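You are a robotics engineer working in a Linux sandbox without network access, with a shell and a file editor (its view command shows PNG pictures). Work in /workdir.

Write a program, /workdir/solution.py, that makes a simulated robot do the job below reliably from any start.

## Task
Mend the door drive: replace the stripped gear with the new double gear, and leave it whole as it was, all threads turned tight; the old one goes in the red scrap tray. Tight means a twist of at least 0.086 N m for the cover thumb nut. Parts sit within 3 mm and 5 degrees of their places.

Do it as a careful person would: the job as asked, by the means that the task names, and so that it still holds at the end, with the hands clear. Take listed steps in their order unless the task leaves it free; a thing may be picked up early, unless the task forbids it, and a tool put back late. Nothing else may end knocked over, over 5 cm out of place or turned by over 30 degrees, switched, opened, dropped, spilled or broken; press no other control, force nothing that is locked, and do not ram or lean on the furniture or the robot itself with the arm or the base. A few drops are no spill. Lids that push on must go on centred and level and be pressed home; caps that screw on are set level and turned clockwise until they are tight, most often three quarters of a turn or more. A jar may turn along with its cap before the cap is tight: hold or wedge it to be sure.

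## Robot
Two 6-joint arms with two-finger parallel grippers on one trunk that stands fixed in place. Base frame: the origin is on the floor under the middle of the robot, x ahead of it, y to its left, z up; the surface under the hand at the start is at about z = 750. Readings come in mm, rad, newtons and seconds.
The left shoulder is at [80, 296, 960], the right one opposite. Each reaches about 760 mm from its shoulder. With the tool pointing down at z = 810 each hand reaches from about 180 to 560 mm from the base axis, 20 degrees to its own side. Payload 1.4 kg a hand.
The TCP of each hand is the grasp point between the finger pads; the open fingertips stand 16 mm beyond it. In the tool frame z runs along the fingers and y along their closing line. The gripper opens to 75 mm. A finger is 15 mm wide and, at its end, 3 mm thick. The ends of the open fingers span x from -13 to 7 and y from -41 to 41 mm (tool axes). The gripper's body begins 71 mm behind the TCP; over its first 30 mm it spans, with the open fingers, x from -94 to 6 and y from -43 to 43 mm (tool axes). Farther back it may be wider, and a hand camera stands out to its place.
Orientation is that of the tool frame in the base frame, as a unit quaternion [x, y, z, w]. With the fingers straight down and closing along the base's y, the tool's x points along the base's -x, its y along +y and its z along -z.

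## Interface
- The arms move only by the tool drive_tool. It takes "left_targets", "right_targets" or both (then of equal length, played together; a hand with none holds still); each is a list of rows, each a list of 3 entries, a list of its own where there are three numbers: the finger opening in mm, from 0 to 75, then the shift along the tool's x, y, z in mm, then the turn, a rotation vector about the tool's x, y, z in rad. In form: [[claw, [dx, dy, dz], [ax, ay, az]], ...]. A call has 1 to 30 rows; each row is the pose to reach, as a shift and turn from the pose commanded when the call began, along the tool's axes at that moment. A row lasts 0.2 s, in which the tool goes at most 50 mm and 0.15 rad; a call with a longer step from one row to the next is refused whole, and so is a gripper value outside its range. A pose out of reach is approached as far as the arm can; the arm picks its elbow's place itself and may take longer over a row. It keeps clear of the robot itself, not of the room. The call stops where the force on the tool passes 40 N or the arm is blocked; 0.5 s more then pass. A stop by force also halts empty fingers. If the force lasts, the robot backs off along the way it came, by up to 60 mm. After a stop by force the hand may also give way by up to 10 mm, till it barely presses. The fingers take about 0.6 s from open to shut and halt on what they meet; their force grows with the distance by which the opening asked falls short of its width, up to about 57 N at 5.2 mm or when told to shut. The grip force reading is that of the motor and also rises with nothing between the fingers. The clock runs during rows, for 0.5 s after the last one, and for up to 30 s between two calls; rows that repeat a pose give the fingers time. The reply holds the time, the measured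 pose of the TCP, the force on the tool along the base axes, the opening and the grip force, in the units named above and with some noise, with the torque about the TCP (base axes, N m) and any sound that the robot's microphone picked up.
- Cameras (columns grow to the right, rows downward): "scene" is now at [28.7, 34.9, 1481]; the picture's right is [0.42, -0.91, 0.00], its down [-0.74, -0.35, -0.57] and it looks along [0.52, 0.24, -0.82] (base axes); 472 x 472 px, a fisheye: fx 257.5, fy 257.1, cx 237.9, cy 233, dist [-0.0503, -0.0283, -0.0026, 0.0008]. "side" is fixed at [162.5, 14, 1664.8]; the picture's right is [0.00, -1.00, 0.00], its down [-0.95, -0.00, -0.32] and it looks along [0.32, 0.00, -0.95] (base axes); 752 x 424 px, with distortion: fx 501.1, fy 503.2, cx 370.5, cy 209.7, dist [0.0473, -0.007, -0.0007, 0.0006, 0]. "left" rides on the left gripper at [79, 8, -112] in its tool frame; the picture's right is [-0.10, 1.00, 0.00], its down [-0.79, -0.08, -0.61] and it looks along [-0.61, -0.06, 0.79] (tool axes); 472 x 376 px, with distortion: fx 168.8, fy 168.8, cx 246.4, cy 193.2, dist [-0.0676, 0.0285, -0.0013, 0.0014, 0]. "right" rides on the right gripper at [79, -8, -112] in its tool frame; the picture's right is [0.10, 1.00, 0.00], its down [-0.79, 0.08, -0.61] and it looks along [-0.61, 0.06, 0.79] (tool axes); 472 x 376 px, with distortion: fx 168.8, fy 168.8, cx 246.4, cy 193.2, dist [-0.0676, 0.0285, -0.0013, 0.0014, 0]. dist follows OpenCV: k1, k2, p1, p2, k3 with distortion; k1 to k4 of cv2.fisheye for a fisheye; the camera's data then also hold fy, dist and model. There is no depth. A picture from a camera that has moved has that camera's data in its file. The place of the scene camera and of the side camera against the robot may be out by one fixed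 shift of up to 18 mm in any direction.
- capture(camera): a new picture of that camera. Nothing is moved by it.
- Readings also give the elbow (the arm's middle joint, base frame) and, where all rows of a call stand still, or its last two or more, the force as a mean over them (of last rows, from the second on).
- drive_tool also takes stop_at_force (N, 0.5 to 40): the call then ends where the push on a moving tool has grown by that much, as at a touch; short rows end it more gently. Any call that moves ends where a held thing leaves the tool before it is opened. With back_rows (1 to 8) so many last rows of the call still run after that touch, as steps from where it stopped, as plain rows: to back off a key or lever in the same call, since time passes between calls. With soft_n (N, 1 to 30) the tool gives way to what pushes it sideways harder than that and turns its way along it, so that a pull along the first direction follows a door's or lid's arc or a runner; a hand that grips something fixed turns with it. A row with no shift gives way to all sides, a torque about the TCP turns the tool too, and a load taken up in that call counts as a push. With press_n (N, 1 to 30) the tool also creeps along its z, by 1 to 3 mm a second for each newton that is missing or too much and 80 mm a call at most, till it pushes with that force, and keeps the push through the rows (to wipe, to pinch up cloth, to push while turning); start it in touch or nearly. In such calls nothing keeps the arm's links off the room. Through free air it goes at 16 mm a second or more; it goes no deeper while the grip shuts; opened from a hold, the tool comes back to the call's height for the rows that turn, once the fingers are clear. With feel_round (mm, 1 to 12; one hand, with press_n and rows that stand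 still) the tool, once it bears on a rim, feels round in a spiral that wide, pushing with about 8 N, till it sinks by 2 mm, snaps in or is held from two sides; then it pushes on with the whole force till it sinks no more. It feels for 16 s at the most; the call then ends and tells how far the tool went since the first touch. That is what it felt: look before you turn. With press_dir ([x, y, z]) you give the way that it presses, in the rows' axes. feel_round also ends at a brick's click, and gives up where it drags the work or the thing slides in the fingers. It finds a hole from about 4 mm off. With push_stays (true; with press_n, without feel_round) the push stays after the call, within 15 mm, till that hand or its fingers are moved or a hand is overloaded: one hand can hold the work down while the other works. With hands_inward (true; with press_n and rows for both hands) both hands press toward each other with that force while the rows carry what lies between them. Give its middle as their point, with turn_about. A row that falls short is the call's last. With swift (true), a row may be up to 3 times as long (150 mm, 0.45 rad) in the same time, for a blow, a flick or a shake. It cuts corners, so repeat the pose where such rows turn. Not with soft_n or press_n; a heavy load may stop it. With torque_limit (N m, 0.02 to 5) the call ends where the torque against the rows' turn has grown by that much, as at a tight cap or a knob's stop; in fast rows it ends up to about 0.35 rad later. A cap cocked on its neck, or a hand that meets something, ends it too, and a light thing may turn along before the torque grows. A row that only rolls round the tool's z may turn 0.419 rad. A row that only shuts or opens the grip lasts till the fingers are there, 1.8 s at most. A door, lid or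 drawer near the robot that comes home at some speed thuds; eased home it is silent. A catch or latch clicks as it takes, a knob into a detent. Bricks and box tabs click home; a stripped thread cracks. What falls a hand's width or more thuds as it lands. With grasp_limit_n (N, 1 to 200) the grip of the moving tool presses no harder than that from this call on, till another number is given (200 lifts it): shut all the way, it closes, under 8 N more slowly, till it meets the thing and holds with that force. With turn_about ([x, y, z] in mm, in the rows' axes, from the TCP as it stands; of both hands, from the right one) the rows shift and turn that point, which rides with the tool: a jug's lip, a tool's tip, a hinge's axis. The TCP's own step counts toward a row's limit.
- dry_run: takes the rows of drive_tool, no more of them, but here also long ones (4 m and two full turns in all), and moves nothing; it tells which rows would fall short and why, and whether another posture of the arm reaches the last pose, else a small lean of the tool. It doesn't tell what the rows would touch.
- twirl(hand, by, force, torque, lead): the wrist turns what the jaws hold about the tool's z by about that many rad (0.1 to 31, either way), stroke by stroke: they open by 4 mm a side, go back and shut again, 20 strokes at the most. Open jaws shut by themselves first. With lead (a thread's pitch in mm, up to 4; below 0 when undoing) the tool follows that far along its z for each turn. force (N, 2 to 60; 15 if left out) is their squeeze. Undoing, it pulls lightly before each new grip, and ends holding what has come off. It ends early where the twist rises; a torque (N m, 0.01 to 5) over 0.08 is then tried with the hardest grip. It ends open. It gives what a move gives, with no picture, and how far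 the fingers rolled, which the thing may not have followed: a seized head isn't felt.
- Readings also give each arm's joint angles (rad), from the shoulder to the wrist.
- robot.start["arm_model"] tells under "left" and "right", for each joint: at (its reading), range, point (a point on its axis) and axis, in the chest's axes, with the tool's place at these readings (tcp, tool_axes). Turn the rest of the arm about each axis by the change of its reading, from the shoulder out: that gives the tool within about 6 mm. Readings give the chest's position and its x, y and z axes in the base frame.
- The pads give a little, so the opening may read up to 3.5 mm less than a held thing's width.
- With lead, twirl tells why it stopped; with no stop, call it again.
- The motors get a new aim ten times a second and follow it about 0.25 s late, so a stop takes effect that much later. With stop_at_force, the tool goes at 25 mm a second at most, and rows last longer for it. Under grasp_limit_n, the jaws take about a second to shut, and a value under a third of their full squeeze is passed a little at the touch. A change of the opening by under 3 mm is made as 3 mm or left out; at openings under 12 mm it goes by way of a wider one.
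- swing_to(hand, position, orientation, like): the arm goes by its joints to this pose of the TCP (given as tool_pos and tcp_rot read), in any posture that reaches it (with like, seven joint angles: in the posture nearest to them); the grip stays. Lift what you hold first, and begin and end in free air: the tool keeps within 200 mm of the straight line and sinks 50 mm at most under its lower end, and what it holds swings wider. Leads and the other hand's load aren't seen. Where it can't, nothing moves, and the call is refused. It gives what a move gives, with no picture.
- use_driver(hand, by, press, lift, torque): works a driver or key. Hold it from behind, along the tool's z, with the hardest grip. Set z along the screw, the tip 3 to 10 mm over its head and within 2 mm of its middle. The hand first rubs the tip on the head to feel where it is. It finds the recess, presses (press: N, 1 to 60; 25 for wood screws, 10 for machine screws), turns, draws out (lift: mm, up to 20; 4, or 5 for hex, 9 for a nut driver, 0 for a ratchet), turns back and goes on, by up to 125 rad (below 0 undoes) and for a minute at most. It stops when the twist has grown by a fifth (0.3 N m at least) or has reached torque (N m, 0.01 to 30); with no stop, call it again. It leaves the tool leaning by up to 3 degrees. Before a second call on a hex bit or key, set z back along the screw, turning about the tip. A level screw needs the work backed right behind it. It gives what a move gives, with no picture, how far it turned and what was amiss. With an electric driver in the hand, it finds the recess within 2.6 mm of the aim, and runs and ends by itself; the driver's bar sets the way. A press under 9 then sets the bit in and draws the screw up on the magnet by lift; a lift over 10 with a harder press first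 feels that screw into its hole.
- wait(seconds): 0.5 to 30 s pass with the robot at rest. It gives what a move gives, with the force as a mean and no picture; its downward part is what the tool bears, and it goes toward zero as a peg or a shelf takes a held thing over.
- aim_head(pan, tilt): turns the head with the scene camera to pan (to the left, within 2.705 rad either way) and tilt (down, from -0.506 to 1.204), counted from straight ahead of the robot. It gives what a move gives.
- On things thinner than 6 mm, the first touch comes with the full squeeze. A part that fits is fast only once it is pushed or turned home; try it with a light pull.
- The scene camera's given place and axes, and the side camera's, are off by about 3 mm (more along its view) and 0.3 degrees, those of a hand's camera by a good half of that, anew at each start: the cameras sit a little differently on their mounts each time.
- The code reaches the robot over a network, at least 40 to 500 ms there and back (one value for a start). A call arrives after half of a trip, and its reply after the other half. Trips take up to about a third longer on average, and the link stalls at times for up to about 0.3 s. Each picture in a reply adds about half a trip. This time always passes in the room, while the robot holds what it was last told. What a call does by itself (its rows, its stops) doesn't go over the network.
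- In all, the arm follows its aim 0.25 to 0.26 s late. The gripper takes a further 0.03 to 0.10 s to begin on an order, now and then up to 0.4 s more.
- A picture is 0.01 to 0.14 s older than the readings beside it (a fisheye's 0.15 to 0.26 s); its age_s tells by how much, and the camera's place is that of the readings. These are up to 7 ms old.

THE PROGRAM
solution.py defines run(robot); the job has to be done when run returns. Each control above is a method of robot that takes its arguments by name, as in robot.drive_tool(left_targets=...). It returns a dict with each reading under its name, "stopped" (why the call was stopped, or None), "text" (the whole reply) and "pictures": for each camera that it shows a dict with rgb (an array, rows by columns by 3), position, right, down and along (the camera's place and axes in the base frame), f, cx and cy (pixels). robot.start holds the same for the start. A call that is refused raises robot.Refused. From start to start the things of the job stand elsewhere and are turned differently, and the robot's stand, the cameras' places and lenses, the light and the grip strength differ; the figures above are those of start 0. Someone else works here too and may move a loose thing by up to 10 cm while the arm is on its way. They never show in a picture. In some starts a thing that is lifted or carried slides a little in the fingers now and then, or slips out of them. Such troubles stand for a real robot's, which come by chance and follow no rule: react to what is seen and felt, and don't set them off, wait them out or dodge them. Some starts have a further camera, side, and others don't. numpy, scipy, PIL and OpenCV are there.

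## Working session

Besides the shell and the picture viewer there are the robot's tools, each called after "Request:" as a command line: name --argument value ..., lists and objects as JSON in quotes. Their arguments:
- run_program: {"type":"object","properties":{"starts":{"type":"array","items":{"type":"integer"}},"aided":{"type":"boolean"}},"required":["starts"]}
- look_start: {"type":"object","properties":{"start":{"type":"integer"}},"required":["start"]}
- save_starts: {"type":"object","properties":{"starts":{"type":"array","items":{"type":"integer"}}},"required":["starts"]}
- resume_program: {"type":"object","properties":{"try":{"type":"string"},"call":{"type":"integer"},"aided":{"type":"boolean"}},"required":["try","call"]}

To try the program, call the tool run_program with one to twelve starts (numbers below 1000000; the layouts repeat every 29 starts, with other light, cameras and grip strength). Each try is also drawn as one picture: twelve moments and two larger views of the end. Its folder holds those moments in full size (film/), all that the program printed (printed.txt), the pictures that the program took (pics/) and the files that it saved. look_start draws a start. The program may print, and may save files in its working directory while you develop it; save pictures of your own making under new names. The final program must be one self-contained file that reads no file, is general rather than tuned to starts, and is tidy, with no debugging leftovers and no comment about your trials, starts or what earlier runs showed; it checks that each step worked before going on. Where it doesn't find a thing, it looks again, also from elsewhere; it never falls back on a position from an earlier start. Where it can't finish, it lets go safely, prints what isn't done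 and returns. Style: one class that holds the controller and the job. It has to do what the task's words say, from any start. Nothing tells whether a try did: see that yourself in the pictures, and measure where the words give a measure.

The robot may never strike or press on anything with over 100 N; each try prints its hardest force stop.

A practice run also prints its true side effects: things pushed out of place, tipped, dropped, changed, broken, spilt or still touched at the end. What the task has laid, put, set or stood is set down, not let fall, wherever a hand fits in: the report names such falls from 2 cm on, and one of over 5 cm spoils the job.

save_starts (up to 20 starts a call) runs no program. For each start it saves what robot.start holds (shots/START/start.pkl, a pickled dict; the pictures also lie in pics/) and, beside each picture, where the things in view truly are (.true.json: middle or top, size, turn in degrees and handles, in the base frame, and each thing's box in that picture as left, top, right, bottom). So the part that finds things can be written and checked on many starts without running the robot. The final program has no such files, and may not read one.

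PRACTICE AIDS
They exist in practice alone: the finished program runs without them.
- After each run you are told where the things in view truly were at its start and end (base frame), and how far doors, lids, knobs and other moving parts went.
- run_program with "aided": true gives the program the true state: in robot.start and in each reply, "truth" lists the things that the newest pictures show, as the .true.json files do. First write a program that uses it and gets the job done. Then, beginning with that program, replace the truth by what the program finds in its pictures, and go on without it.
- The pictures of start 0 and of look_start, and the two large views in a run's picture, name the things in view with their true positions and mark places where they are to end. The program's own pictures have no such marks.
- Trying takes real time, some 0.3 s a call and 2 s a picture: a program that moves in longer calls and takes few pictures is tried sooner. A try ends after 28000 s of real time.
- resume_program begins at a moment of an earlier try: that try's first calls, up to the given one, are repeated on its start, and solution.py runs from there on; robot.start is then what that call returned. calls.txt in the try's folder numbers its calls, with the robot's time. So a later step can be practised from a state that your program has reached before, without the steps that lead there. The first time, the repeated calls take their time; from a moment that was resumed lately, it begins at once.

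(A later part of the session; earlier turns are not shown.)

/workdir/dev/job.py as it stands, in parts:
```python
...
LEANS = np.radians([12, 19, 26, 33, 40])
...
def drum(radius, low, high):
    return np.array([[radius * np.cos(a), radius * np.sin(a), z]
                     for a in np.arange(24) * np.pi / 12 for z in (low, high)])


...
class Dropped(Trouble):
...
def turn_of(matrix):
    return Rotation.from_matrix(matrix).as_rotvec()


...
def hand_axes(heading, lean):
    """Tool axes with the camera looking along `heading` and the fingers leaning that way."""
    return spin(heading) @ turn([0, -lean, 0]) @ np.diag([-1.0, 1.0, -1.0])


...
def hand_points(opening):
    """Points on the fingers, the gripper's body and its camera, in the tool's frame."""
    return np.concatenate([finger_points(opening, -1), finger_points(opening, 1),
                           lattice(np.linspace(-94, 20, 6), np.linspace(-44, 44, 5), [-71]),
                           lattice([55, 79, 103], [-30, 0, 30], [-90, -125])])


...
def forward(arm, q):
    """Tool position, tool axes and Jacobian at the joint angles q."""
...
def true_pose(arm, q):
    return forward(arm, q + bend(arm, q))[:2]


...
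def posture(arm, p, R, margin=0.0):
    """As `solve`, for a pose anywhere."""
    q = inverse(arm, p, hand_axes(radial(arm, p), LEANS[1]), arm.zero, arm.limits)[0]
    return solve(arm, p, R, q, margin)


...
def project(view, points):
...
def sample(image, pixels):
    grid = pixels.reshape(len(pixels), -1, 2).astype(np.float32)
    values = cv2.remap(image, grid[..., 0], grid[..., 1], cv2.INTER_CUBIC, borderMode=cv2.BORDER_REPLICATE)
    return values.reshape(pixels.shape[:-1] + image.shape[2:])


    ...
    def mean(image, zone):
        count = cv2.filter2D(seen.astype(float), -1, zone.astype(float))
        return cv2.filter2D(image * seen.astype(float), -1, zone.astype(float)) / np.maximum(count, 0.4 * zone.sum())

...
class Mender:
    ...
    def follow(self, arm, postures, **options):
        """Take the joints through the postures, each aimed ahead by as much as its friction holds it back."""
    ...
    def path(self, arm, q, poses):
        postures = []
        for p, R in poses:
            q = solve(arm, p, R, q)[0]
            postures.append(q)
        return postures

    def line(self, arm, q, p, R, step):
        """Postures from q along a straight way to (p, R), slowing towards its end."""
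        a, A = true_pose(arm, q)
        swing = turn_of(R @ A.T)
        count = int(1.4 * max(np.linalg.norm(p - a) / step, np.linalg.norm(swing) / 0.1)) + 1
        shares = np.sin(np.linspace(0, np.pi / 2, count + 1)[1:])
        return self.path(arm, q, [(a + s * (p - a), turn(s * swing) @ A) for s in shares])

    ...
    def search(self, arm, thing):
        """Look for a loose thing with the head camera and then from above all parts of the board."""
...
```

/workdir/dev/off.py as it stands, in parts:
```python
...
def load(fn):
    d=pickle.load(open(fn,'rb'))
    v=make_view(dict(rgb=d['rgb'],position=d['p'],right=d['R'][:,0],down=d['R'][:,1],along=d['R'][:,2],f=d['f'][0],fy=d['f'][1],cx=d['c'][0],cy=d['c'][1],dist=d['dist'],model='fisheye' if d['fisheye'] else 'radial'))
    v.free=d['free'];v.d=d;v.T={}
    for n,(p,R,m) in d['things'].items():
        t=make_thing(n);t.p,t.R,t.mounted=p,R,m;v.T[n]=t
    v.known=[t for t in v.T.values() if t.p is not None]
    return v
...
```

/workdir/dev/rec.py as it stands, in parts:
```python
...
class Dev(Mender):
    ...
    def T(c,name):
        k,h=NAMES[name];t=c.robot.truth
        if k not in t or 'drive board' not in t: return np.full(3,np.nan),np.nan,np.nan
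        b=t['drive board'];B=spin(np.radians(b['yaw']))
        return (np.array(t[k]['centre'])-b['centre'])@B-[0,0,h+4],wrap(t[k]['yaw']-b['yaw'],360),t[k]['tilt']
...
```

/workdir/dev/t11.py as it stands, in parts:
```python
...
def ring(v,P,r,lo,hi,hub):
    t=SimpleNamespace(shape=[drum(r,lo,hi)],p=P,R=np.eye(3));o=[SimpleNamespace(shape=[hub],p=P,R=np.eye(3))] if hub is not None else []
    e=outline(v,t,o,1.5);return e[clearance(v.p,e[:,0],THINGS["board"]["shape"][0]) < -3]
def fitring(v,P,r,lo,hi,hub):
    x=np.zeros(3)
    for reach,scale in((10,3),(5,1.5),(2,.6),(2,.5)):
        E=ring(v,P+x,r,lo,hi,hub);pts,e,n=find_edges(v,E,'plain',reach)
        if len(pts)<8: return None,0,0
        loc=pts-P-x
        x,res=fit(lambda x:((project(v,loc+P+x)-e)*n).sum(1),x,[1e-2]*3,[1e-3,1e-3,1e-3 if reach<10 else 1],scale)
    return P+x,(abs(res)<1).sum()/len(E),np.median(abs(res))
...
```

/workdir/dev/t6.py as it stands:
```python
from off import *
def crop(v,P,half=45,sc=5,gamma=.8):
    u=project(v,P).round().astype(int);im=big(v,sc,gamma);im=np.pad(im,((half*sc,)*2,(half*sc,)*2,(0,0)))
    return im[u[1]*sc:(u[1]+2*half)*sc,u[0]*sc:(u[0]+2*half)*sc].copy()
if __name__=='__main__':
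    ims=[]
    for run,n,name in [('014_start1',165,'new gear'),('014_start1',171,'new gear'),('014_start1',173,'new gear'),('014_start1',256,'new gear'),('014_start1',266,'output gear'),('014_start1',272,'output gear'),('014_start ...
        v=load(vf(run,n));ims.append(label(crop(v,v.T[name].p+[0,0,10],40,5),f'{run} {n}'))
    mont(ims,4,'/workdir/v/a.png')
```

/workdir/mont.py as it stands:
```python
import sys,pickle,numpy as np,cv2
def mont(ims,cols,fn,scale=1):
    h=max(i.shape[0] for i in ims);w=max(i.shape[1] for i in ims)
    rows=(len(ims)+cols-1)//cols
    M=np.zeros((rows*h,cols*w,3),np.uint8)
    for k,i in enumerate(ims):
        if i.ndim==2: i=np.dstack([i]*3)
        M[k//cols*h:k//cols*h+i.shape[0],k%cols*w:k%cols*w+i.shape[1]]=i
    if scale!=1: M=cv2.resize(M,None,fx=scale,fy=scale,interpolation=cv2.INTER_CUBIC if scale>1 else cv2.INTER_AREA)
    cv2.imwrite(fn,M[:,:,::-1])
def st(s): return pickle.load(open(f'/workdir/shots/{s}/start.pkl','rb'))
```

View /workdir/v/a.png

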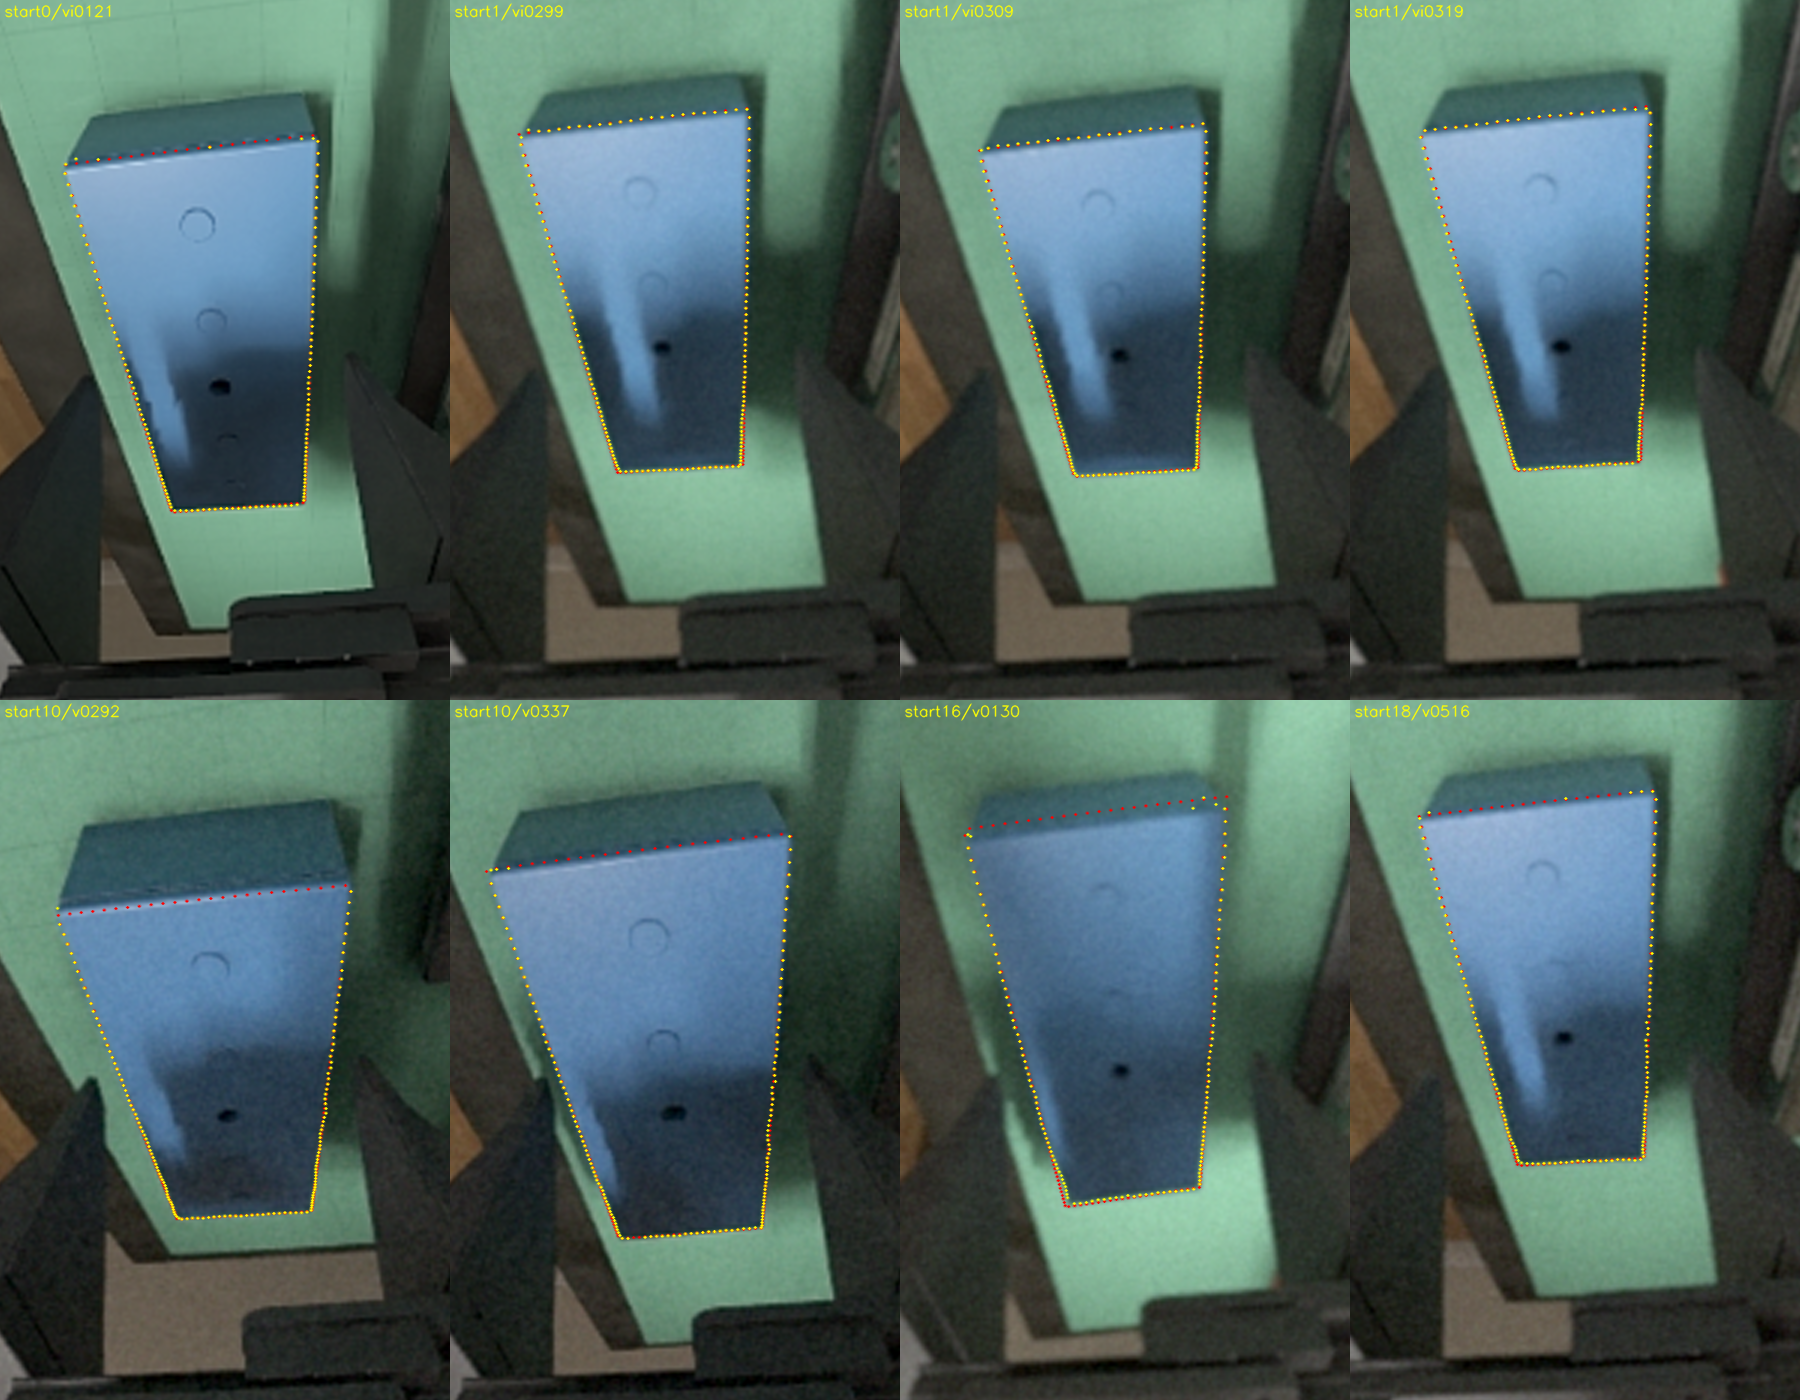

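```bash
cd /workdir/dev; cat > t16.py <<'E'
from t11 import *
M={'new gear':(21.2,3,5,drum(6,5,25)),'old gear':(21.2,3,5,drum(6,5,25)),'output gear':(18.9,3,5,drum(6,5,18)),'nut':(8.9,12.9,13,None)}
R={};last=None
for fn,kind,name,P,yaw,dist in D:
    if name=='cover' or (dist>330 and kind!='head'): continue
    if fn!=last: v=load(fn);last=fn
    r,lo,hi,hub=M[name]
    if len(ring(v,P,r,lo,hi,hub))<0.6*2*np.pi*r/1.5: continue
    if kind=='head':
        Q=None;best=0
        for dx in (-8,0,8):
          for dy in(-6,0,6):
            C=P+[dx,dy,0];s=sample(v.plain[0],project(v,C+drum(.7*r,hi,hi))[None]).mean()-sample(v.plain[0],project(v,C+drum(1.3*r+2,hi,hi))[None]).mean()
            if s>best: best,Q=s,C
        if best<.5: continue
    else:
        Q,sh,md=fitring(v,P,r,lo,hi,hub)
        if Q is None or sh<.7: continue
    i,o=(np.median(sample(v.log,project(v,Q+drum(k,hi,hi))[None])[0],0) for k in(.7*r,r+6))
    R.setdefault((name,kind=='head'),[]).append([i[0]-i[2],i[1]-o[1],i[1]-i[0]])
for k in sorted(R): print(k,len(R[k]),np.percentile(R[k],[0,2,50,98,100],axis=0).T.round(2).tolist())
E
python t16.py
```

```text
('new gear', False) 133 [[-0.1, -0.1, 0.1, 0.19, 0.2], [0.02, 0.04, 0.41, 0.68, 0.69], [-0.08, -0.07, -0.03, 0.03, 0.03]]
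('new gear', True) 56 [[-0.04, -0.03, 0.08, 0.12, 0.13], [0.16, 0.16, 0.38, 0.56, 0.56], [-0.03, -0.02, 0.01, 0.08, 0.08]]
('nut', False) 103 [[-0.1, -0.03, 0.1, 0.21, 0.21], [-0.63, -0.59, -0.09, 0.52, 0.54], [-0.08, -0.08, -0.03, 0.06, 0.1]]
('nut', True) 41 [[-0.03, -0.02, -0.0, 0.02, 0.03], [-0.21, -0.2, -0.12, 0.12, 0.13], [0.09, 0.09, 0.12, 0.16, 0.16]]
('old gear', False) 125 [[0.57, 0.73, 0.81, 1.04, 1.06], [-0.65, -0.55, -0.1, -0.05, -0.04], [-0.32, -0.31, -0.25, -0.22, -0.04]]
('old gear', True) 34 [[0.56, 0.56, 0.68, 0.72, 0.72], [-0.17, -0.17, -0.11, -0.06, -0.05], [-0.21, -0.2, -0.16, -0.09, -0.09]]
('output gear', False) 108 [[0.0, 0.01, 0.06, 0.18, 0.21], [-1.44, -1.39, -1.06, -0.22, -0.18], [-0.1, -0.09, -0.04, 0.03, 0.06]]
('output gear', True) 32 [[-0.08, -0.07, -0.02, 0.02, 0.02], [-1.02, -1.01, -0.86, -0.69, -0.69], [0.09, 0.09, 0.14, 0.2, 0.21]]
```

```bash
cd /workdir; grep -n -B3 -A6 "out of reach" runs/014_*/log.txt | cut -c1-260 | sed -E 's/ +/ /g'; python - <<'E'
import sys,re;sys.path.insert(0,'dev')
from off import *
for run in glob.glob('runs/014_*'):
    t=open(run+'/log.txt').read();m=re.search(r'TEXT (\d+) left hand out of reach',t)
    if not m: continue
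    N=int(m[1]);M=pickle.load(open(run+'/moves.pkl','rb'));S=pickle.load(open(run+'/state_1.pkl','rb'));arm=S['left']
    for m in M:
        if N-8<m[0]<N+25: print(m[0],m[3],'aim-q',forward(arm,m[6][-1])[0]-forward(arm,m[7])[0],'base',S['origin']+S['frame']@forward(arm,m[7])[0],m[7].round(2))
E
```

```text
runs/014_start0/log.txt-108- spot True new gear est [-202. 83.9 0. ] 0.0 true [-200.8 84.9 -0.5] -50 tilt 0
runs/014_start0/log.txt-109-175 318s close_in G [-204.3 84. 43.6] h 0.00 surp [ 0.1 2. -0.4] sh 0.87 0.85 op 32.2 | new gear est [-202. 83.9 0. ] 0.0 true [-200.8 84.9 -0.5] -50 tilt 0 | D [ 0.1 29.8] -0.0 [ 0. 29.7] 0.0
runs/014_start0/log.txt-110- spot True new gear est [-214.9 -128.9 0. ] 0.0 true [-200.8 84.9 -0.5] -50 tilt 0
runs/014_start0/log.txt:111: TEXT 176 left hand out of reach, approached as far as the arm can: row 10 (row 10: the arm would meet the robot's body; short by 15.0 mm and 0.0 rad)
runs/014_start0/log.txt-112-177 321s close_in G [-203.9 -110.4 52.9] h -0.00 surp [2.4 2.2 0.2] sh 0.69 0.71 op 32.2 | new gear est [-214.9 -128.9 0. ] 0.0 true [-200.8 84.9 -0.5] -50 tilt 0 | D [ 0.1 29.8] -0.0 [ 0. 29.7] 0.0
runs/014_start0/log.txt-113- spot False new gear est [-214.9 -128.9 0. ] 0.0 true [-200.8 84.9 -0.5] -50 tilt 0
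runs/014_start0/log.txt-114- spot True new gear est [-200.6 85. 0. ] 0.0 true [-200.8 84.9 -0.5] -50 tilt 0
runs/014_start0/log.txt-115-181 328s overlook G [-199.7 91.5 140.4] h 0.01 surp [-2.2 -5.3 -1.8] sh 0.84 0.88 op 32.2 | new gear est [-200.6 85. 0. ] 0.0 true [-200.8 84.9 -0.5] -50 tilt 0 | D [ 0.3 30. ] -0.2 [ 0. 29.7] 0.0
runs/014_start0/log.txt-116- spot True new gear est [-203. 86.7 0. ] 0.0 true [-200.8 84.9 -0.5] -50 tilt 0
runs/014_start0/log.txt-117-183 330s close_in G [-194.8 103.2 56.6] h -0.00 surp [ 1.1 0. -0.9] sh 0.91 0.92 op 32.2 | new gear est [-203. 86.7 0. ] 0.0 true [-200.8 84.9 -0.5] -50 tilt 0 | D [ 0.4 30. ] -0.3 [ 0. 29.7] 0.0
170 travel aim-q [-2.89 -0.47 -4.04] base [338.4 258.  808.8] [ 0.15  0.28  2.22  0.51  1.43 -0.59]
172 travel aim-q [-3.07  1.02 -3.72] base [287.5 107.7 810.5] [ 0.69  0.31  2.17  0.48  1.53 -0.07]
174 travel aim-q [-1.51 -0.2  -2.87] base [332.8 259.1 808.5] [ 0.16  0.26  2.25  0.5   1.44 -0.58]
176 travel aim-q [-12.54 -15.63 -10.36] base [197.4 122.3 819. ] [0.88 0.04 2.46 0.47 1.55 0.12]
178 travel aim-q [ -5.46 -13.54  -3.71] base [243.5 376.1 981.7] [-0.4  -0.33  2.08  1.18  1.47 -0.38]
180 travel aim-q [ -5.05 -12.3  -13.31] base [341.  257.6 907.8] [ 0.18  0.06  2.03  0.87  1.47 -0.57]
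182 travel aim-q [-11.62 -16.75 -16.66] base [352.7 265.7 822.5] [ 0.12  0.26  2.18  0.54  1.43 -0.62]
```

```bash
cd /workdir; cp solution.py dev/snap/sol_wrapper.py; cat solution.py; cat > solution.py <<'E'
import sys;sys.path.insert(0,'/workdir/dev')
from rec import *
def run(robot):
    c=Mender(robot);arm=c.left
    c.follow(arm, c.line(arm, arm.q, *true_pose(arm, arm.park), 40))
    p0,R0,_=forward(arm,arm.aim);out=[]
    for x in (170,200,230,260,290):
      for y in (-60,20,100,180,260):
        for h in (-1.6,-1.1,-0.6,0,0.6):
            R=hand_axes(h,LEANS[0]);p=np.array([x,y,25.0])
            q,miss=posture(arm,p,R,0.04)
            if miss>0.3: continue
            rows=[[32,(R0.T@(p+[0,0,dz]-p0)).tolist(),turn_of(R0.T@R).tolist()] for dz in (60,0)]
            t=robot.dry_run(left_targets=rows)['text'];out.append((x,y,h,q,t))
    pickle.dump((arm,out),open('dry.pkl','wb'))
E
python - <<'E'
import json,glob,numpy as np
for s in range(29):
    for f in glob.glob(f'/workdir/shots/{s}/pics/*.true.json'):
        t=[t for t in json.load(open(f))['things'] if t['name']=='double gear']
        if t: print(s,t[0]['centre'][:2],int(np.hypot(*t[0]['centre'][:2])),end='; ');break
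E
```

```text
import sys;sys.path.insert(0,'/workdir/dev')
from rec import *
def run(robot):
    c=Dev(Rec(robot));c.target='nut';c.run()
0 [339.0, 255.0] 424; 1 [273.0, 297.0] 403; 2 [254.0, 217.0] 334; 3 [433.0, 180.0] 468; 4 [399.0, 167.0] 432; 5 [347.0, 190.0] 395; 6 [329.0, 267.0] 423; 7 [337.0, 158.0] 372; 8 [271.0, 195.0] 333; 9 [348.0, 51.0] 351; 10 [330.0, -10.0] 330; 11 [287.0, 270.0] 394; 12 [268.0, 196.0] 332; 13 [418.0, 132.0] 438; 14 [384.0, 183.0] 425; 15 [311.0, 188.0] 363; 16 [602.0, 88.0] 608; 17 [208.0, 160.0] 262; 18 [542.0, 173.0] 568; 19 [412.0, 202.0] 458; 20 [204.0, 183.0] 274; 21 [288.0, 204.0] 352; 22 [431.0, 218.0] 482; 23 [393.0, 205.0] 443; 24 [334.0, 246.0] 414; 25 [339.0, 206.0] 396; 26 [439.0, 58.0] 442; 27 [274.0, 113.0] 296; 28 [302.0, 135.0] 330; 
```

Request:
run_program --starts '[0]' --aided true

```text
start 0: the program ran to its end; ended at 11 s after 126 calls; force stops 0; side effects: none; picture: runs/015_start0/film.png
truly, at the start (base frame, mm): double gear middle [339.0, 255.0, 770.0], turned -95.0 degrees; drive cover middle [442.0, 74.0, 808.0], turned -45.0 degrees; cover thumb nut middle [442.0, 74.0, 831.0], turned -45.0 degrees; red scrap tray top [610.0, -48.0, 762.0], turned -45.0 degrees; drive board middle [421.0, 53.0, 754.0], turned -45.0 degrees; door drive middle [442.0, 74.0, 796.0], turned -45.0 degrees; drive leaflet middle [615.0, 219.0, 886.0], turned -45.0 degrees; polish tin lid middle [350.0, 499.0, 766.0], turned -45.0 degrees; polish tin middle [350.0, 499.0, 759.0], turned -45.0 degrees; tester switch middle [221.0, 510.0, 777.0], slid to 0.0 (shut 0.0, open 12.0); lamp tester middle [222.0, 534.0, 764.0], turned -45.0 degrees; battery lid middle [200.0, 545.0, 773.0], turned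 to -0.0 degrees (shut 0.0, open 115.0); scrap tray middle [610.0, -48.0, 767.0], turned -45.0 degrees
truly, at the end (base frame, mm): double gear middle [339.0, 255.0, 770.0], turned -95.0 degrees; drive cover middle [442.0, 74.0, 808.0], turned -45.0 degrees; cover thumb nut middle [442.0, 74.0, 831.0], turned -45.0 degrees; red scrap tray top [610.0, -48.0, 762.0], turned -45.0 degrees; tester switch middle [221.0, 510.0, 777.0], slid to 0.0 (shut 0.0, open 12.0); lamp tester middle [222.0, 534.0, 764.0], turned -45.0 degrees; battery lid middle [200.0, 545.0, 773.0], turned to -0.0 degrees (shut 0.0, open 115.0); polish tin lid middle [350.0, 499.0, 766.0], turned -45.0 degrees; polish tin middle [350.0, 499.0, 759.0], turned -45.0 degrees; drive board middle [421.0, 53.0, 754.0], turned -45.0 degrees; door drive middle [442.0, 74.0, 796.0], turned -45.0 degrees; model bonnet middle [103.0, 605.0, 754.0], turned -45.0 degrees; turntable key middle [303.0, 636.0, 767.0], slid to -0.0 (shut 0.0, open 2.0); turntable plate middle [353.0, 686.0, 780.0], turned to 0.0 degrees (shut 0.0, open 360.0); turntable middle [344.0, 677.0, 763.0], turned -45.0 degrees; scrap tray middle [610.0, -48.0, 767.0], turned -45.0 degrees
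truly, parts that move: tester switch slides from 0 (shut) to 12 (open) mm: 0 at the start, 0 to 0 on the way, 0 at the end; battery lid turns from 0 (shut) to 115 (open) degrees: -0 at the start, -0 to -0 on the way, -0 at the end; turntable key slides from 0 (shut) to 2 (open) mm: -0 at the start, -0 to -0 on the way, -0 at the end; turntable plate turns from 0 (shut) to 360 (open) degrees: 0 at the start, 0 to 0 on the way, 0 at the end
```

```bash
cd /workdir; cp dev/snap/sol_wrapper.py solution.py; python - <<'E'
import sys,re;sys.path.insert(0,'dev')
from off import *
arm,out=pickle.load(open('runs/015_start0/dry.pkl','rb'))
print(out[0][4][:400])
for x,y,h,q,t in out:
    R=hand_axes(h,LEANS[0]);P=hand_points(32)@R.T+[x,y,25]
    d=np.hypot(P[:,0],P[:,1]).min()
    bad='short' in t
    if bad or d<150: print(x,y,h,q.round(2),int(d),'minx',int(P[:,0].min()),re.sub(r'\s+',' ',t)[30:150] if bad else 'ok')
E
```

```text
left hand would fall short: row 1, 2 (row 1: the arm would meet the robot's body; short by 120.0 mm and 0.436 rad; no clear posture reaches the last pose from here)
170 -60 -1.6 [ 1.28  0.6   1.86  0.49  1.51 -0.31] 129 minx 122 w 1, 2 (row 1: the arm would meet the robot's body; short by 120.0 mm and 0.436 rad; no clear posture reaches the last p
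170 -60 -1.1 [1.27 0.59 1.86 0.48 1.61 0.17] 94 minx 85 w 1, 2 (row 1: the arm would meet the robot's body; short by 121.0 mm and 0.297 rad; no clear posture reaches the last p
170 -60 -0.6 [1.26 0.6  1.85 0.52 1.7  0.65] 50 minx 48 w 1, 2 (row 1: the arm would meet the robot's body; short by 111.0 mm and 0.14 rad; no clear posture reaches the last po
170 -60 0 [1.25 0.61 1.84 0.63 1.77 1.25] 52 minx 43 w 1, 2 (row 1: the arm would meet the other arm; short by 158.0 mm and 0.0 rad; no clear posture reaches the last pose f
170 -60 0.6 [1.25 0.62 1.81 0.77 1.77 1.86] 115 minx 48 w 1, 2 (row 1: the arm would meet the other arm; short by 153.0 mm and 0.192 rad; no clear posture reaches the last pose
170 20 -1.6 [ 1.21  0.37  2.22  0.35  1.49 -0.39] 123 minx 122 w 1, 2 (row 1: the arm would meet the robot's body; short by 230.0 mm and 0.977 rad; no clear posture reaches the last p
170 20 -1.1 [1.19 0.37 2.23 0.33 1.59 0.09] 119 minx 85 w 1, 2 (row 1: the arm would meet the robot's body; short by 266.0 mm and 0.768 rad; no clear posture reaches the last p
170 20 -0.6 [1.18 0.37 2.22 0.37 1.69 0.57] 82 minx 48 w 1, 2 (row 1: the arm would meet the robot's body; short by 267.0 mm and 0.419 rad; no clear posture reaches the last p
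170 20 0 [1.17 0.38 2.21 0.47 1.76 1.16] 44 minx 43 w 1, 2 (row 1: the arm would meet the robot's body; short by 18.0 mm and 0.0 rad; no clear posture reaches the last pose
170 20 0.6 [1.17 0.39 2.19 0.6  1.78 1.77] 55 minx 48 w 1, 2 (row 1: the arm would meet the robot's body; short by 96.0 mm and 0.14 rad; no clear posture reaches the last pos
170 100 -1.6 [ 1.09  0.15  2.53  0.27  1.47 -0.51] 126 minx 122 w 1, 2 (row 1: the arm would meet the robot's body; short by 81.0 mm and 0.436 rad; no clear posture reaches the last po
170 100 -1.1 [ 1.07  0.15  2.54  0.24  1.56 -0.03] 151 minx 85 w 1, 2 (row 1: the arm would meet the robot's body; short by 199.0 mm and 0.716 rad; no clear posture reaches the last p
170 100 -0.6 [1.05 0.15 2.53 0.27 1.66 0.44] 143 minx 48 w 1, 2 (row 1: the arm would meet the robot's body; short by 218.0 mm and 0.436 rad; no clear posture reaches the last p
170 100 0 [1.04 0.16 2.52 0.35 1.75 1.02] 82 minx 43 w 1, 2 (row 1: the arm would meet the robot's body; short by 221.0 mm and 0.0 rad; no clear posture reaches the last pos
170 100 0.6 [1.03 0.17 2.5  0.48 1.78 1.63] 71 minx 48 w 1, 2 (row 1: the arm would meet the robot's body; short by 78.0 mm and 0.157 rad; no clear posture reaches the last po
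170 180 -1.6 [ 0.86 -0.08  2.78  0.29  1.43 -0.73] 161 minx 122 w 1, 2 (row 1: the arm would meet the robot's body; short by 63.0 mm and 0.436 rad; no clear posture reaches the last po
170 180 -1.1 [ 0.84 -0.09  2.79  0.24  1.52 -0.25] 189 minx 85 w 1, 2 (row 1: the arm would meet the robot's body; short by 106.0 mm and 0.506 rad; no clear posture reaches the last p
170 180 -0.6 [ 0.82 -0.09  2.79  0.24  1.62  0.21] 199 minx 48 w 1, 2 (row 1: the arm would meet the robot's body; short by 156.0 mm and 0.401 rad; no clear posture reaches the last p
170 180 0 [ 0.79 -0.08  2.78  0.3   1.72  0.78] 156 minx 43 w 1, 2 (row 1: the arm would meet the robot's body; short by 171.0 mm and 0.0 rad; no clear posture reaches the last pos
170 180 0.6 [ 0.78 -0.07  2.77  0.41  1.78  1.37] 117 minx 48 w 1, 2 (row 1: the arm would meet the robot's body; short by 170.0 mm and 0.436 rad; no clear posture reaches the last p
170 260 -1.6 [ 0.41 -0.3   2.93  0.44  1.38 -1.18] 221 minx 122 w 1, 2 (row 1: the arm would meet the robot's body; short by 63.0 mm and 0.559 rad; no clear posture reaches the last po
170 260 -1.1 [ 0.39 -0.31  2.94  0.36  1.44 -0.7 ] 238 minx 85 w 1, 2 (row 1: the arm would meet the robot's body; short by 48.0 mm and 0.297 rad; no clear posture reaches the last po
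170 260 -0.6 [ 0.36 -0.32  2.94  0.31  1.52 -0.23] 264 minx 48 w 1, 2 (row 1: the arm would meet the robot's body; short by 75.0 mm and 0.262 rad; no clear posture reaches the last po
170 260 0 [ 0.32 -0.32  2.94  0.32  1.64  0.32] 234 minx 43 w 1, 2 (row 1: the arm would meet the robot's body; short by 118.0 mm and 0.0 rad; no clear posture reaches the last pos
170 260 0.6 [ 0.29 -0.31  2.94  0.38  1.73  0.88] 183 minx 48 w 1, 2 (row 1: the arm would meet the robot's body; short by 128.0 mm and 0.436 rad; no clear posture reaches the last p
200 -60 -1.6 [ 1.21  0.63  1.81  0.52  1.49 -0.38] 158 minx 152 w 1, 2 (row 1: the arm would meet the other arm; short by 163.0 mm and 0.576 rad; no clear posture reaches the last pose
200 -60 -1.1 [1.2  0.62 1.81 0.5  1.59 0.09] 122 minx 115 w 1, 2 (row 1: the arm would meet the other arm; short by 163.0 mm and 0.401 rad; no clear posture reaches the last pose
200 -60 -0.6 [1.19 0.63 1.8  0.54 1.69 0.58] 79 minx 78 w 1, 2 (row 1: the arm would meet the other arm; short by 166.0 mm and 0.209 rad; no clear posture reaches the last pose
200 -60 0 [1.18 0.63 1.79 0.64 1.76 1.17] 79 minx 73 w 1, 2 (row 1: the arm would meet the other arm; short by 169.0 mm and 0.0 rad; no clear posture reaches the last pose f
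200 -60 0.6 [1.18 0.65 1.76 0.78 1.78 1.78] 132 minx 78 w 1, 2 (row 1: the arm would meet the other arm; short by 167.0 mm and 0.209 rad; no clear posture reaches the last pose
200 20 -1.6 [ 1.12  0.41  2.17  0.38  1.47 -0.47] 153 minx 152 w 1, 2 (row 1: the arm would meet the other arm; short by 95.0 mm and 0.419 rad; no clear posture reaches the last pose 
200 20 -1.1 [1.11 0.41 2.17 0.35 1.57 0.01] 148 minx 115 w 1, 2 (row 1: the arm would meet the other arm; short by 93.0 mm and 0.279 rad; no clear posture reaches the last pose 
200 20 -0.6 [1.09 0.41 2.17 0.38 1.67 0.48] 103 minx 78 w 1, 2 (row 1: the arm would meet the other arm; short by 92.0 mm and 0.14 rad; no clear posture reaches the last pose f
200 20 0 [1.08 0.41 2.15 0.47 1.76 1.07] 73 minx 73 w 1, 2 (row 1: the arm would meet the other arm; short by 86.0 mm and 0.0 rad; another posture of the arm reaches the la
200 20 0.6 [1.08 0.43 2.13 0.6  1.78 1.68] 82 minx 78 w 1, 2 (row 1: the arm would meet the other arm; short by 79.0 mm and 0.122 rad; no clear posture reaches the last pose 
200 100 -1.6 [ 0.98  0.2   2.46  0.3   1.45 -0.61] 155 minx 152 w 1, 2 (row 1: the arm would meet the robot's body; short by 53.0 mm and 0.279 rad; no clear posture reaches the last po
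200 100 -1.1 [ 0.96  0.2   2.47  0.26  1.54 -0.13] 178 minx 115 w 1, 2 (row 1: the arm would meet the robot's body; short by 174.0 mm and 0.628 rad; no clear posture reaches the last p
200 100 -0.6 [0.95 0.2  2.47 0.27 1.64 0.34] 165 minx 78 w 1, 2 (row 1: the arm would meet the robot's body; short by 205.0 mm and 0.419 rad; no clear posture reaches the last p
200 100 0 [0.93 0.21 2.46 0.35 1.74 0.92] 101 minx 73 w 1, 2 (row 1: the arm would meet the robot's body; short by 198.0 mm and 0.0 rad; another posture of the arm reaches th
200 100 0.6 [0.92 0.22 2.44 0.47 1.78 1.52] 94 minx 78 w 2 (row 2: the arm would meet the robot's body; short by 56.0 mm and 0.0 rad; no clear posture reaches the last pose fr
200 180 -1.6 [ 0.74  0.    2.7   0.3   1.41 -0.85] 185 minx 152 w 1, 2 (row 1: the arm would meet the robot's body; short by 41.0 mm and 0.279 rad; no clear posture reaches the last po
200 180 -1.1 [ 0.72  0.    2.7   0.24  1.49 -0.37] 214 minx 115 w 1, 2 (row 1: the arm would meet the robot's body; short by 27.0 mm and 0.122 rad; no clear posture reaches the last po
200 180 -0.6 [0.7  0.   2.71 0.23 1.59 0.1 ] 219 minx 78 w 1, 2 (row 1: the arm would meet the robot's body; short by 142.0 mm and 0.367 rad; no clear posture reaches the last p
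200 180 0 [0.68 0.   2.7  0.27 1.7  0.67] 166 minx 73 w 1, 2 (row 1: the arm would meet the robot's body; short by 160.0 mm and 0.0 rad; another posture of the arm reaches th
200 180 0.6 [0.66 0.01 2.69 0.38 1.77 1.26] 140 minx 78 w 1, 2 (row 1: the arm would meet the robot's body; short by 155.0 mm and 0.401 rad; no clear posture reaches the last p
200 260 -1.6 [ 0.33 -0.15  2.83  0.4   1.37 -1.26] 239 minx 152 w 1, 2 (row 1: the arm would meet the robot's body; short by 30.0 mm and 0.279 rad; no clear posture reaches the last po
200 260 -1.1 [ 0.32 -0.16  2.84  0.31  1.42 -0.77] 260 minx 115 w 1, 2 (row 1: the arm would meet the robot's body; short by 19.0 mm and 0.122 rad; no clear posture reaches the last po
200 260 -0.6 [ 0.29 -0.16  2.85  0.26  1.51 -0.3 ] 281 minx 78 w 1, 2 (row 1: the arm would meet the robot's body; short by 51.0 mm and 0.192 rad; no clear posture reaches the last po
200 260 0 [ 0.26 -0.16  2.85  0.25  1.62  0.26] 241 minx 73 w 1, 2 (row 1: the arm would meet the robot's body; short by 108.0 mm and 0.0 rad; no clear posture reaches the last pos
200 260 0.6 [ 0.23 -0.16  2.84  0.32  1.73  0.82] 198 minx 78 w 1, 2 (row 1: the arm would meet the robot's body; short by 117.0 mm and 0.419 rad; no clear posture reaches the last p
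230 -60 -1.6 [ 1.14  0.66  1.74  0.55  1.48 -0.45] 188 minx 182 w 1, 2 (row 1: the arm would meet the other arm; short by 167.0 mm and 0.593 rad; no clear posture reaches the last pose
230 -60 -1.1 [1.13 0.66 1.74 0.53 1.58 0.03] 150 minx 145 w 1, 2 (row 1: the arm would meet the other arm; short by 167.0 mm and 0.401 rad; no clear posture reaches the last pose
230 -60 -0.6 [1.12 0.66 1.74 0.56 1.67 0.51] 109 minx 108 w 1, 2 (row 1: the arm would meet the other arm; short by 167.0 mm and 0.209 rad; no clear posture reaches the last pose
230 -60 0 [1.11 0.67 1.72 0.66 1.76 1.1 ] 107 minx 103 w 1, 2 (row 1: the arm would meet the other arm; short by 167.0 mm and 0.0 rad; no clear posture reaches the last pose f
230 -60 0.6 [1.11 0.68 1.7  0.79 1.78 1.71] 152 minx 108 w 1, 2 (row 1: the arm would meet the other arm; short by 167.0 mm and 0.209 rad; no clear posture reaches the last pose
230 20 -1.6 [ 1.04  0.45  2.1   0.41  1.46 -0.55] 183 minx 182 w 1, 2 (row 1: the arm would meet the other arm; short by 99.0 mm and 0.436 rad; no clear posture reaches the last pose 
230 20 -1.1 [ 1.03  0.45  2.1   0.38  1.56 -0.07] 177 minx 145 w 1, 2 (row 1: the arm would meet the other arm; short by 96.0 mm and 0.279 rad; no clear posture reaches the last pose 
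230 20 -0.6 [1.01 0.45 2.1  0.4  1.65 0.41] 127 minx 108 w 1, 2 (row 1: the arm would meet the other arm; short by 95.0 mm and 0.14 rad; no clear posture reaches the last pose f
230 20 0 [1.   0.46 2.09 0.48 1.75 0.99] 103 minx 103 w 1, 2 (row 1: the arm would meet the other arm; short by 92.0 mm and 0.0 rad; no clear posture reaches the last pose fr
230 20 0.6 [1.   0.47 2.07 0.61 1.78 1.6 ] 111 minx 108 w 1, 2 (row 1: the arm would meet the other arm; short by 89.0 mm and 0.14 rad; no clear posture reaches the last pose f
230 100 -1.6 [ 0.89  0.26  2.39  0.33  1.43 -0.7 ] 185 minx 182 w 1, 2 (row 1: the arm would meet the other arm; short by 16.0 mm and 0.087 rad; another posture of the arm reaches the 
230 100 -1.1 [ 0.87  0.26  2.39  0.29  1.52 -0.22] 204 minx 145 w 1, 2 (row 1: the arm would meet the other arm; short by 14.0 mm and 0.052 rad; another posture of the arm reaches the 
230 100 -0.6 [0.86 0.26 2.39 0.29 1.62 0.25] 182 minx 108 w 1 (row 1: the arm would meet the other arm; short by 11.0 mm and 0.017 rad; another posture of the arm reaches the las
230 100 0 [0.84 0.26 2.38 0.35 1.73 0.83] 124 minx 103 w 1 (row 1: the arm would meet the other arm; short by 5.0 mm and 0.0 rad; another posture of the arm reaches the last p
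230 100 0.6 [0.83 0.27 2.37 0.47 1.78 1.43] 120 minx 108 ok
230 180 -0.6 [0.61 0.09 2.62 0.23 1.57 0.01] 240 minx 108 w 1, 2 (row 1: the arm would meet the robot's body; short by 117.0 mm and 0.314 rad; another posture of the arm reaches 
230 180 0 [0.59 0.09 2.61 0.27 1.69 0.58] 182 minx 103 w 1, 2 (row 1: the arm would meet the robot's body; short by 134.0 mm and 0.0 rad; another posture of the arm reaches th
230 260 0 [ 0.22 -0.04  2.74  0.23  1.62  0.21] 252 minx 103 w 1, 2 (row 1: the arm would meet the robot's body; short by 94.0 mm and 0.0 rad; another posture of the arm reaches the
230 260 0.6 [ 0.2  -0.03  2.73  0.29  1.72  0.78] 216 minx 108 w 1, 2 (row 1: the arm would meet the robot's body; short by 95.0 mm and 0.332 rad; another posture of the arm reaches t
260 -60 -1.6 [ 1.07  0.71  1.66  0.59  1.47 -0.52] 217 minx 212 w 1, 2 (row 1: the arm would meet the other arm; short by 169.0 mm and 0.593 rad; no clear posture reaches the last pose
260 -60 -1.1 [ 1.06  0.71  1.66  0.56  1.56 -0.04] 180 minx 175 w 1, 2 (row 1: the arm would meet the other arm; short by 169.0 mm and 0.419 rad; no clear posture reaches the last pose
260 -60 -0.6 [1.05 0.71 1.66 0.58 1.66 0.45] 139 minx 138 w 1, 2 (row 1: the arm would meet the other arm; short by 167.0 mm and 0.209 rad; no clear posture reaches the last pose
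260 -60 0 [1.05 0.71 1.64 0.68 1.75 1.04] 136 minx 133 w 1, 2 (row 1: the arm would meet the other arm; short by 167.0 mm and 0.0 rad; no clear posture reaches the last pose f
260 -60 0.6 [1.04 0.73 1.62 0.81 1.78 1.64] 174 minx 138 w 1, 2 (row 1: the arm would meet the other arm; short by 167.0 mm and 0.209 rad; no clear posture reaches the last pose
260 20 -1.6 [ 0.96  0.5   2.02  0.45  1.45 -0.63] 213 minx 212 w 1, 2 (row 1: the arm would meet the other arm; short by 98.0 mm and 0.419 rad; no clear posture reaches the last pose 
260 20 -1.1 [ 0.95  0.5   2.02  0.41  1.54 -0.14] 207 minx 175 w 1, 2 (row 1: the arm would meet the other arm; short by 95.0 mm and 0.279 rad; no clear posture reaches the last pose 
260 20 -0.6 [0.94 0.5  2.02 0.42 1.64 0.33] 153 minx 138 w 1, 2 (row 1: the arm would meet the other arm; short by 92.0 mm and 0.14 rad; no clear posture reaches the last pose f
260 20 0 [0.93 0.5  2.01 0.5  1.74 0.92] 133 minx 133 w 1, 2 (row 1: the arm would meet the other arm; short by 89.0 mm and 0.0 rad; no clear posture reaches the last pose fr
260 20 0.6 [0.93 0.51 1.99 0.63 1.78 1.52] 141 minx 138 w 1, 2 (row 1: the arm would meet the other arm; short by 86.0 mm and 0.14 rad; no clear posture reaches the last pose f
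260 100 -1.6 [ 0.81  0.32  2.3   0.37  1.42 -0.78] 215 minx 212 w 1 (row 1: the arm would meet the other arm; short by 12.0 mm and 0.07 rad; another posture of the arm reaches the last
260 100 -1.1 [ 0.79  0.32  2.3   0.32  1.51 -0.3 ] 231 minx 175 w 1 (row 1: the arm would meet the other arm; short by 11.0 mm and 0.035 rad; another posture of the arm reaches the las
260 100 -0.6 [0.78 0.32 2.31 0.31 1.61 0.18] 201 minx 138 w 1 (row 1: the arm would meet the other arm; short by 7.0 mm and 0.017 rad; another posture of the arm reaches the last
260 100 0.6 [0.76 0.33 2.28 0.48 1.78 1.35] 148 minx 138 ok
290 -60 -1.6 [ 1.01  0.76  1.57  0.64  1.46 -0.58] 247 minx 242 w 1, 2 (row 1: the arm would meet the other arm; short by 170.0 mm and 0.593 rad; no clear posture reaches the last pose
290 -60 -1.1 [ 1.    0.76  1.57  0.6   1.55 -0.09] 209 minx 205 w 1, 2 (row 1: the arm would meet the other arm; short by 169.0 mm and 0.419 rad; no clear posture reaches the last pose
290 -60 -0.6 [0.99 0.76 1.57 0.62 1.65 0.39] 168 minx 168 w 1, 2 (row 1: the arm would meet the other arm; short by 167.0 mm and 0.209 rad; no clear posture reaches the last pose
290 -60 0 [0.99 0.76 1.55 0.71 1.75 0.97] 165 minx 163 w 1, 2 (row 1: the arm would meet the other arm; short by 167.0 mm and 0.0 rad; no clear posture reaches the last pose f
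290 -60 0.6 [0.98 0.78 1.53 0.84 1.78 1.58] 199 minx 168 w 1, 2 (row 1: the arm would meet the other arm; short by 167.0 mm and 0.209 rad; no clear posture reaches the last pose
290 20 -1.6 [ 0.9   0.56  1.92  0.5   1.44 -0.69] 243 minx 242 w 1, 2 (row 1: the arm would meet the other arm; short by 98.0 mm and 0.419 rad; no clear posture reaches the last pose 
290 20 -1.1 [ 0.89  0.55  1.93  0.45  1.53 -0.21] 237 minx 205 w 1, 2 (row 1: the arm would meet the other arm; short by 95.0 mm and 0.279 rad; no clear posture reaches the last pose 
290 20 -0.6 [0.88 0.55 1.93 0.45 1.63 0.27] 181 minx 168 w 1, 2 (row 1: the arm would meet the other arm; short by 92.0 mm and 0.14 rad; no clear posture reaches the last pose f
290 20 0 [0.86 0.56 1.92 0.53 1.73 0.85] 163 minx 163 w 1, 2 (row 1: the arm would meet the other arm; short by 87.0 mm and 0.0 rad; no clear posture reaches the last pose fr
290 20 0.6 [0.86 0.57 1.9  0.65 1.78 1.46] 170 minx 168 w 1, 2 (row 1: the arm would meet the other arm; short by 86.0 mm and 0.14 rad; no clear posture reaches the last pose f
290 100 -1.6 [ 0.74  0.39  2.2   0.42  1.41 -0.85] 244 minx 242 w 1 (row 1: the arm would meet the other arm; short by 9.0 mm and 0.052 rad; another posture of the arm reaches the last
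290 100 -1.1 [ 0.73  0.39  2.21  0.36  1.49 -0.37] 258 minx 205 w 1 (row 1: the arm would meet the other arm; short by 8.0 mm and 0.035 rad; another posture of the arm reaches the last
290 100 -0.6 [0.71 0.38 2.21 0.34 1.59 0.11] 223 minx 168 w 1 (row 1: the arm would meet the other arm; short by 4.0 mm and 0.0 rad; another posture of the arm reaches the last p
```

```bash
cd /workdir; cat > solution.py <<'E'
import sys;sys.path.insert(0,'/workdir/dev')
from rec import *
def run(robot):
    c=Mender(robot);arm=c.left
    c.follow(c.right, c.line(c.right, c.right.q, *true_pose(c.right, c.right.park), 40))
    c.follow(arm, c.line(arm, arm.q, np.array([400,200,120.]),hand_axes(0,LEANS[0]), 40))
    p0,R0,_=forward(arm,arm.aim);out=[]
    for z in (15,60,110,160,215):
      for y in (-60,20,100,160,220,290,370):
        for h in (-1.6,-0.8,0,0.8):
          for lean in ((LEANS[0],) if z!=15 else (LEANS[0],0.0)):
            R=hand_axes(h,lean)
            rows=[[32,(R0.T@(np.array([x,y,z])-p0)).tolist(),turn_of(R0.T@R).tolist()] for x in (380,100)]
            t=robot.dry_run(left_targets=rows)['text'];out.append((y,z,h,lean,t))
    pickle.dump((arm,out),open('dry.pkl','wb'))
E
```

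```text
(no output)
```

Request:
run_program --starts '[0]' --aided true

```text
start 0: the program ran to its end; ended at 17 s after 170 calls; force stops 0; side effects: none; picture: runs/016_start0/film.png
truly, at the start (base frame, mm): double gear middle [339.0, 255.0, 770.0], turned -95.0 degrees; drive cover middle [442.0, 74.0, 808.0], turned -45.0 degrees; cover thumb nut middle [442.0, 74.0, 831.0], turned -45.0 degrees; red scrap tray top [610.0, -48.0, 762.0], turned -45.0 degrees; drive board middle [421.0, 53.0, 754.0], turned -45.0 degrees; door drive middle [442.0, 74.0, 796.0], turned -45.0 degrees; drive leaflet middle [615.0, 219.0, 886.0], turned -45.0 degrees; polish tin lid middle [350.0, 499.0, 766.0], turned -45.0 degrees; polish tin middle [350.0, 499.0, 759.0], turned -45.0 degrees; tester switch middle [221.0, 510.0, 777.0], slid to 0.0 (shut 0.0, open 12.0); lamp tester middle [222.0, 534.0, 764.0], turned -45.0 degrees; battery lid middle [200.0, 545.0, 773.0], turned to -0.0 degrees (shut 0.0, open 115.0); scrap tray middle [610.0, -48.0, 767.0], turned -45.0 degrees
truly, at the end (base frame, mm): double gear middle [339.0, 255.0, 770.0], turned -95.0 degrees; drive cover middle [442.0, 74.0, 808.0], turned -45.0 degrees; cover thumb nut middle [442.0, 74.0, 831.0], turned -45.0 degrees; red scrap tray top [610.0, -48.0, 762.0], turned -45.0 degrees; door drive middle [442.0, 74.0, 796.0], turned -45.0 degrees; drive board middle [421.0, 53.0, 754.0], turned -45.0 degrees; drive leaflet middle [615.0, 219.0, 886.0], turned -45.0 degrees; polish tin lid middle [350.0, 499.0, 766.0], turned -45.0 degrees; polish tin middle [350.0, 499.0, 759.0], turned -45.0 degrees; craft mat middle [707.0, 283.0, 751.0], turned -45.0 degrees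; scrap tray middle [610.0, -48.0, 767.0], turned -45.0 degrees; tester switch middle [221.0, 510.0, 777.0], slid to 0.0 (shut 0.0, open 12.0); lamp tester middle [222.0, 534.0, 764.0], turned -45.0 degrees; battery lid middle [200.0, 545.0, 773.0], turned to -0.0 degrees (shut 0.0, open 115.0); screwdriver middle [618.0, 489.0, 762.0], turned -6.0 degrees; tweezer leg middle [549.0, 567.0, 756.0], turned to -0.0 degrees (shut 0.0, open 2.0)
truly, parts that move: tester switch slides from 0 (shut) to 12 (open) mm: 0 at the start, 0 to 0 on the way, 0 at the end; battery lid turns from 0 (shut) to 115 (open) degrees: -0 at the start, -0 to -0 on the way, -0 at the end; tweezer leg turns from 0 (shut) to 2 (open) degrees: -0 at the start, -0 to -0 on the way, -0 at the end
```

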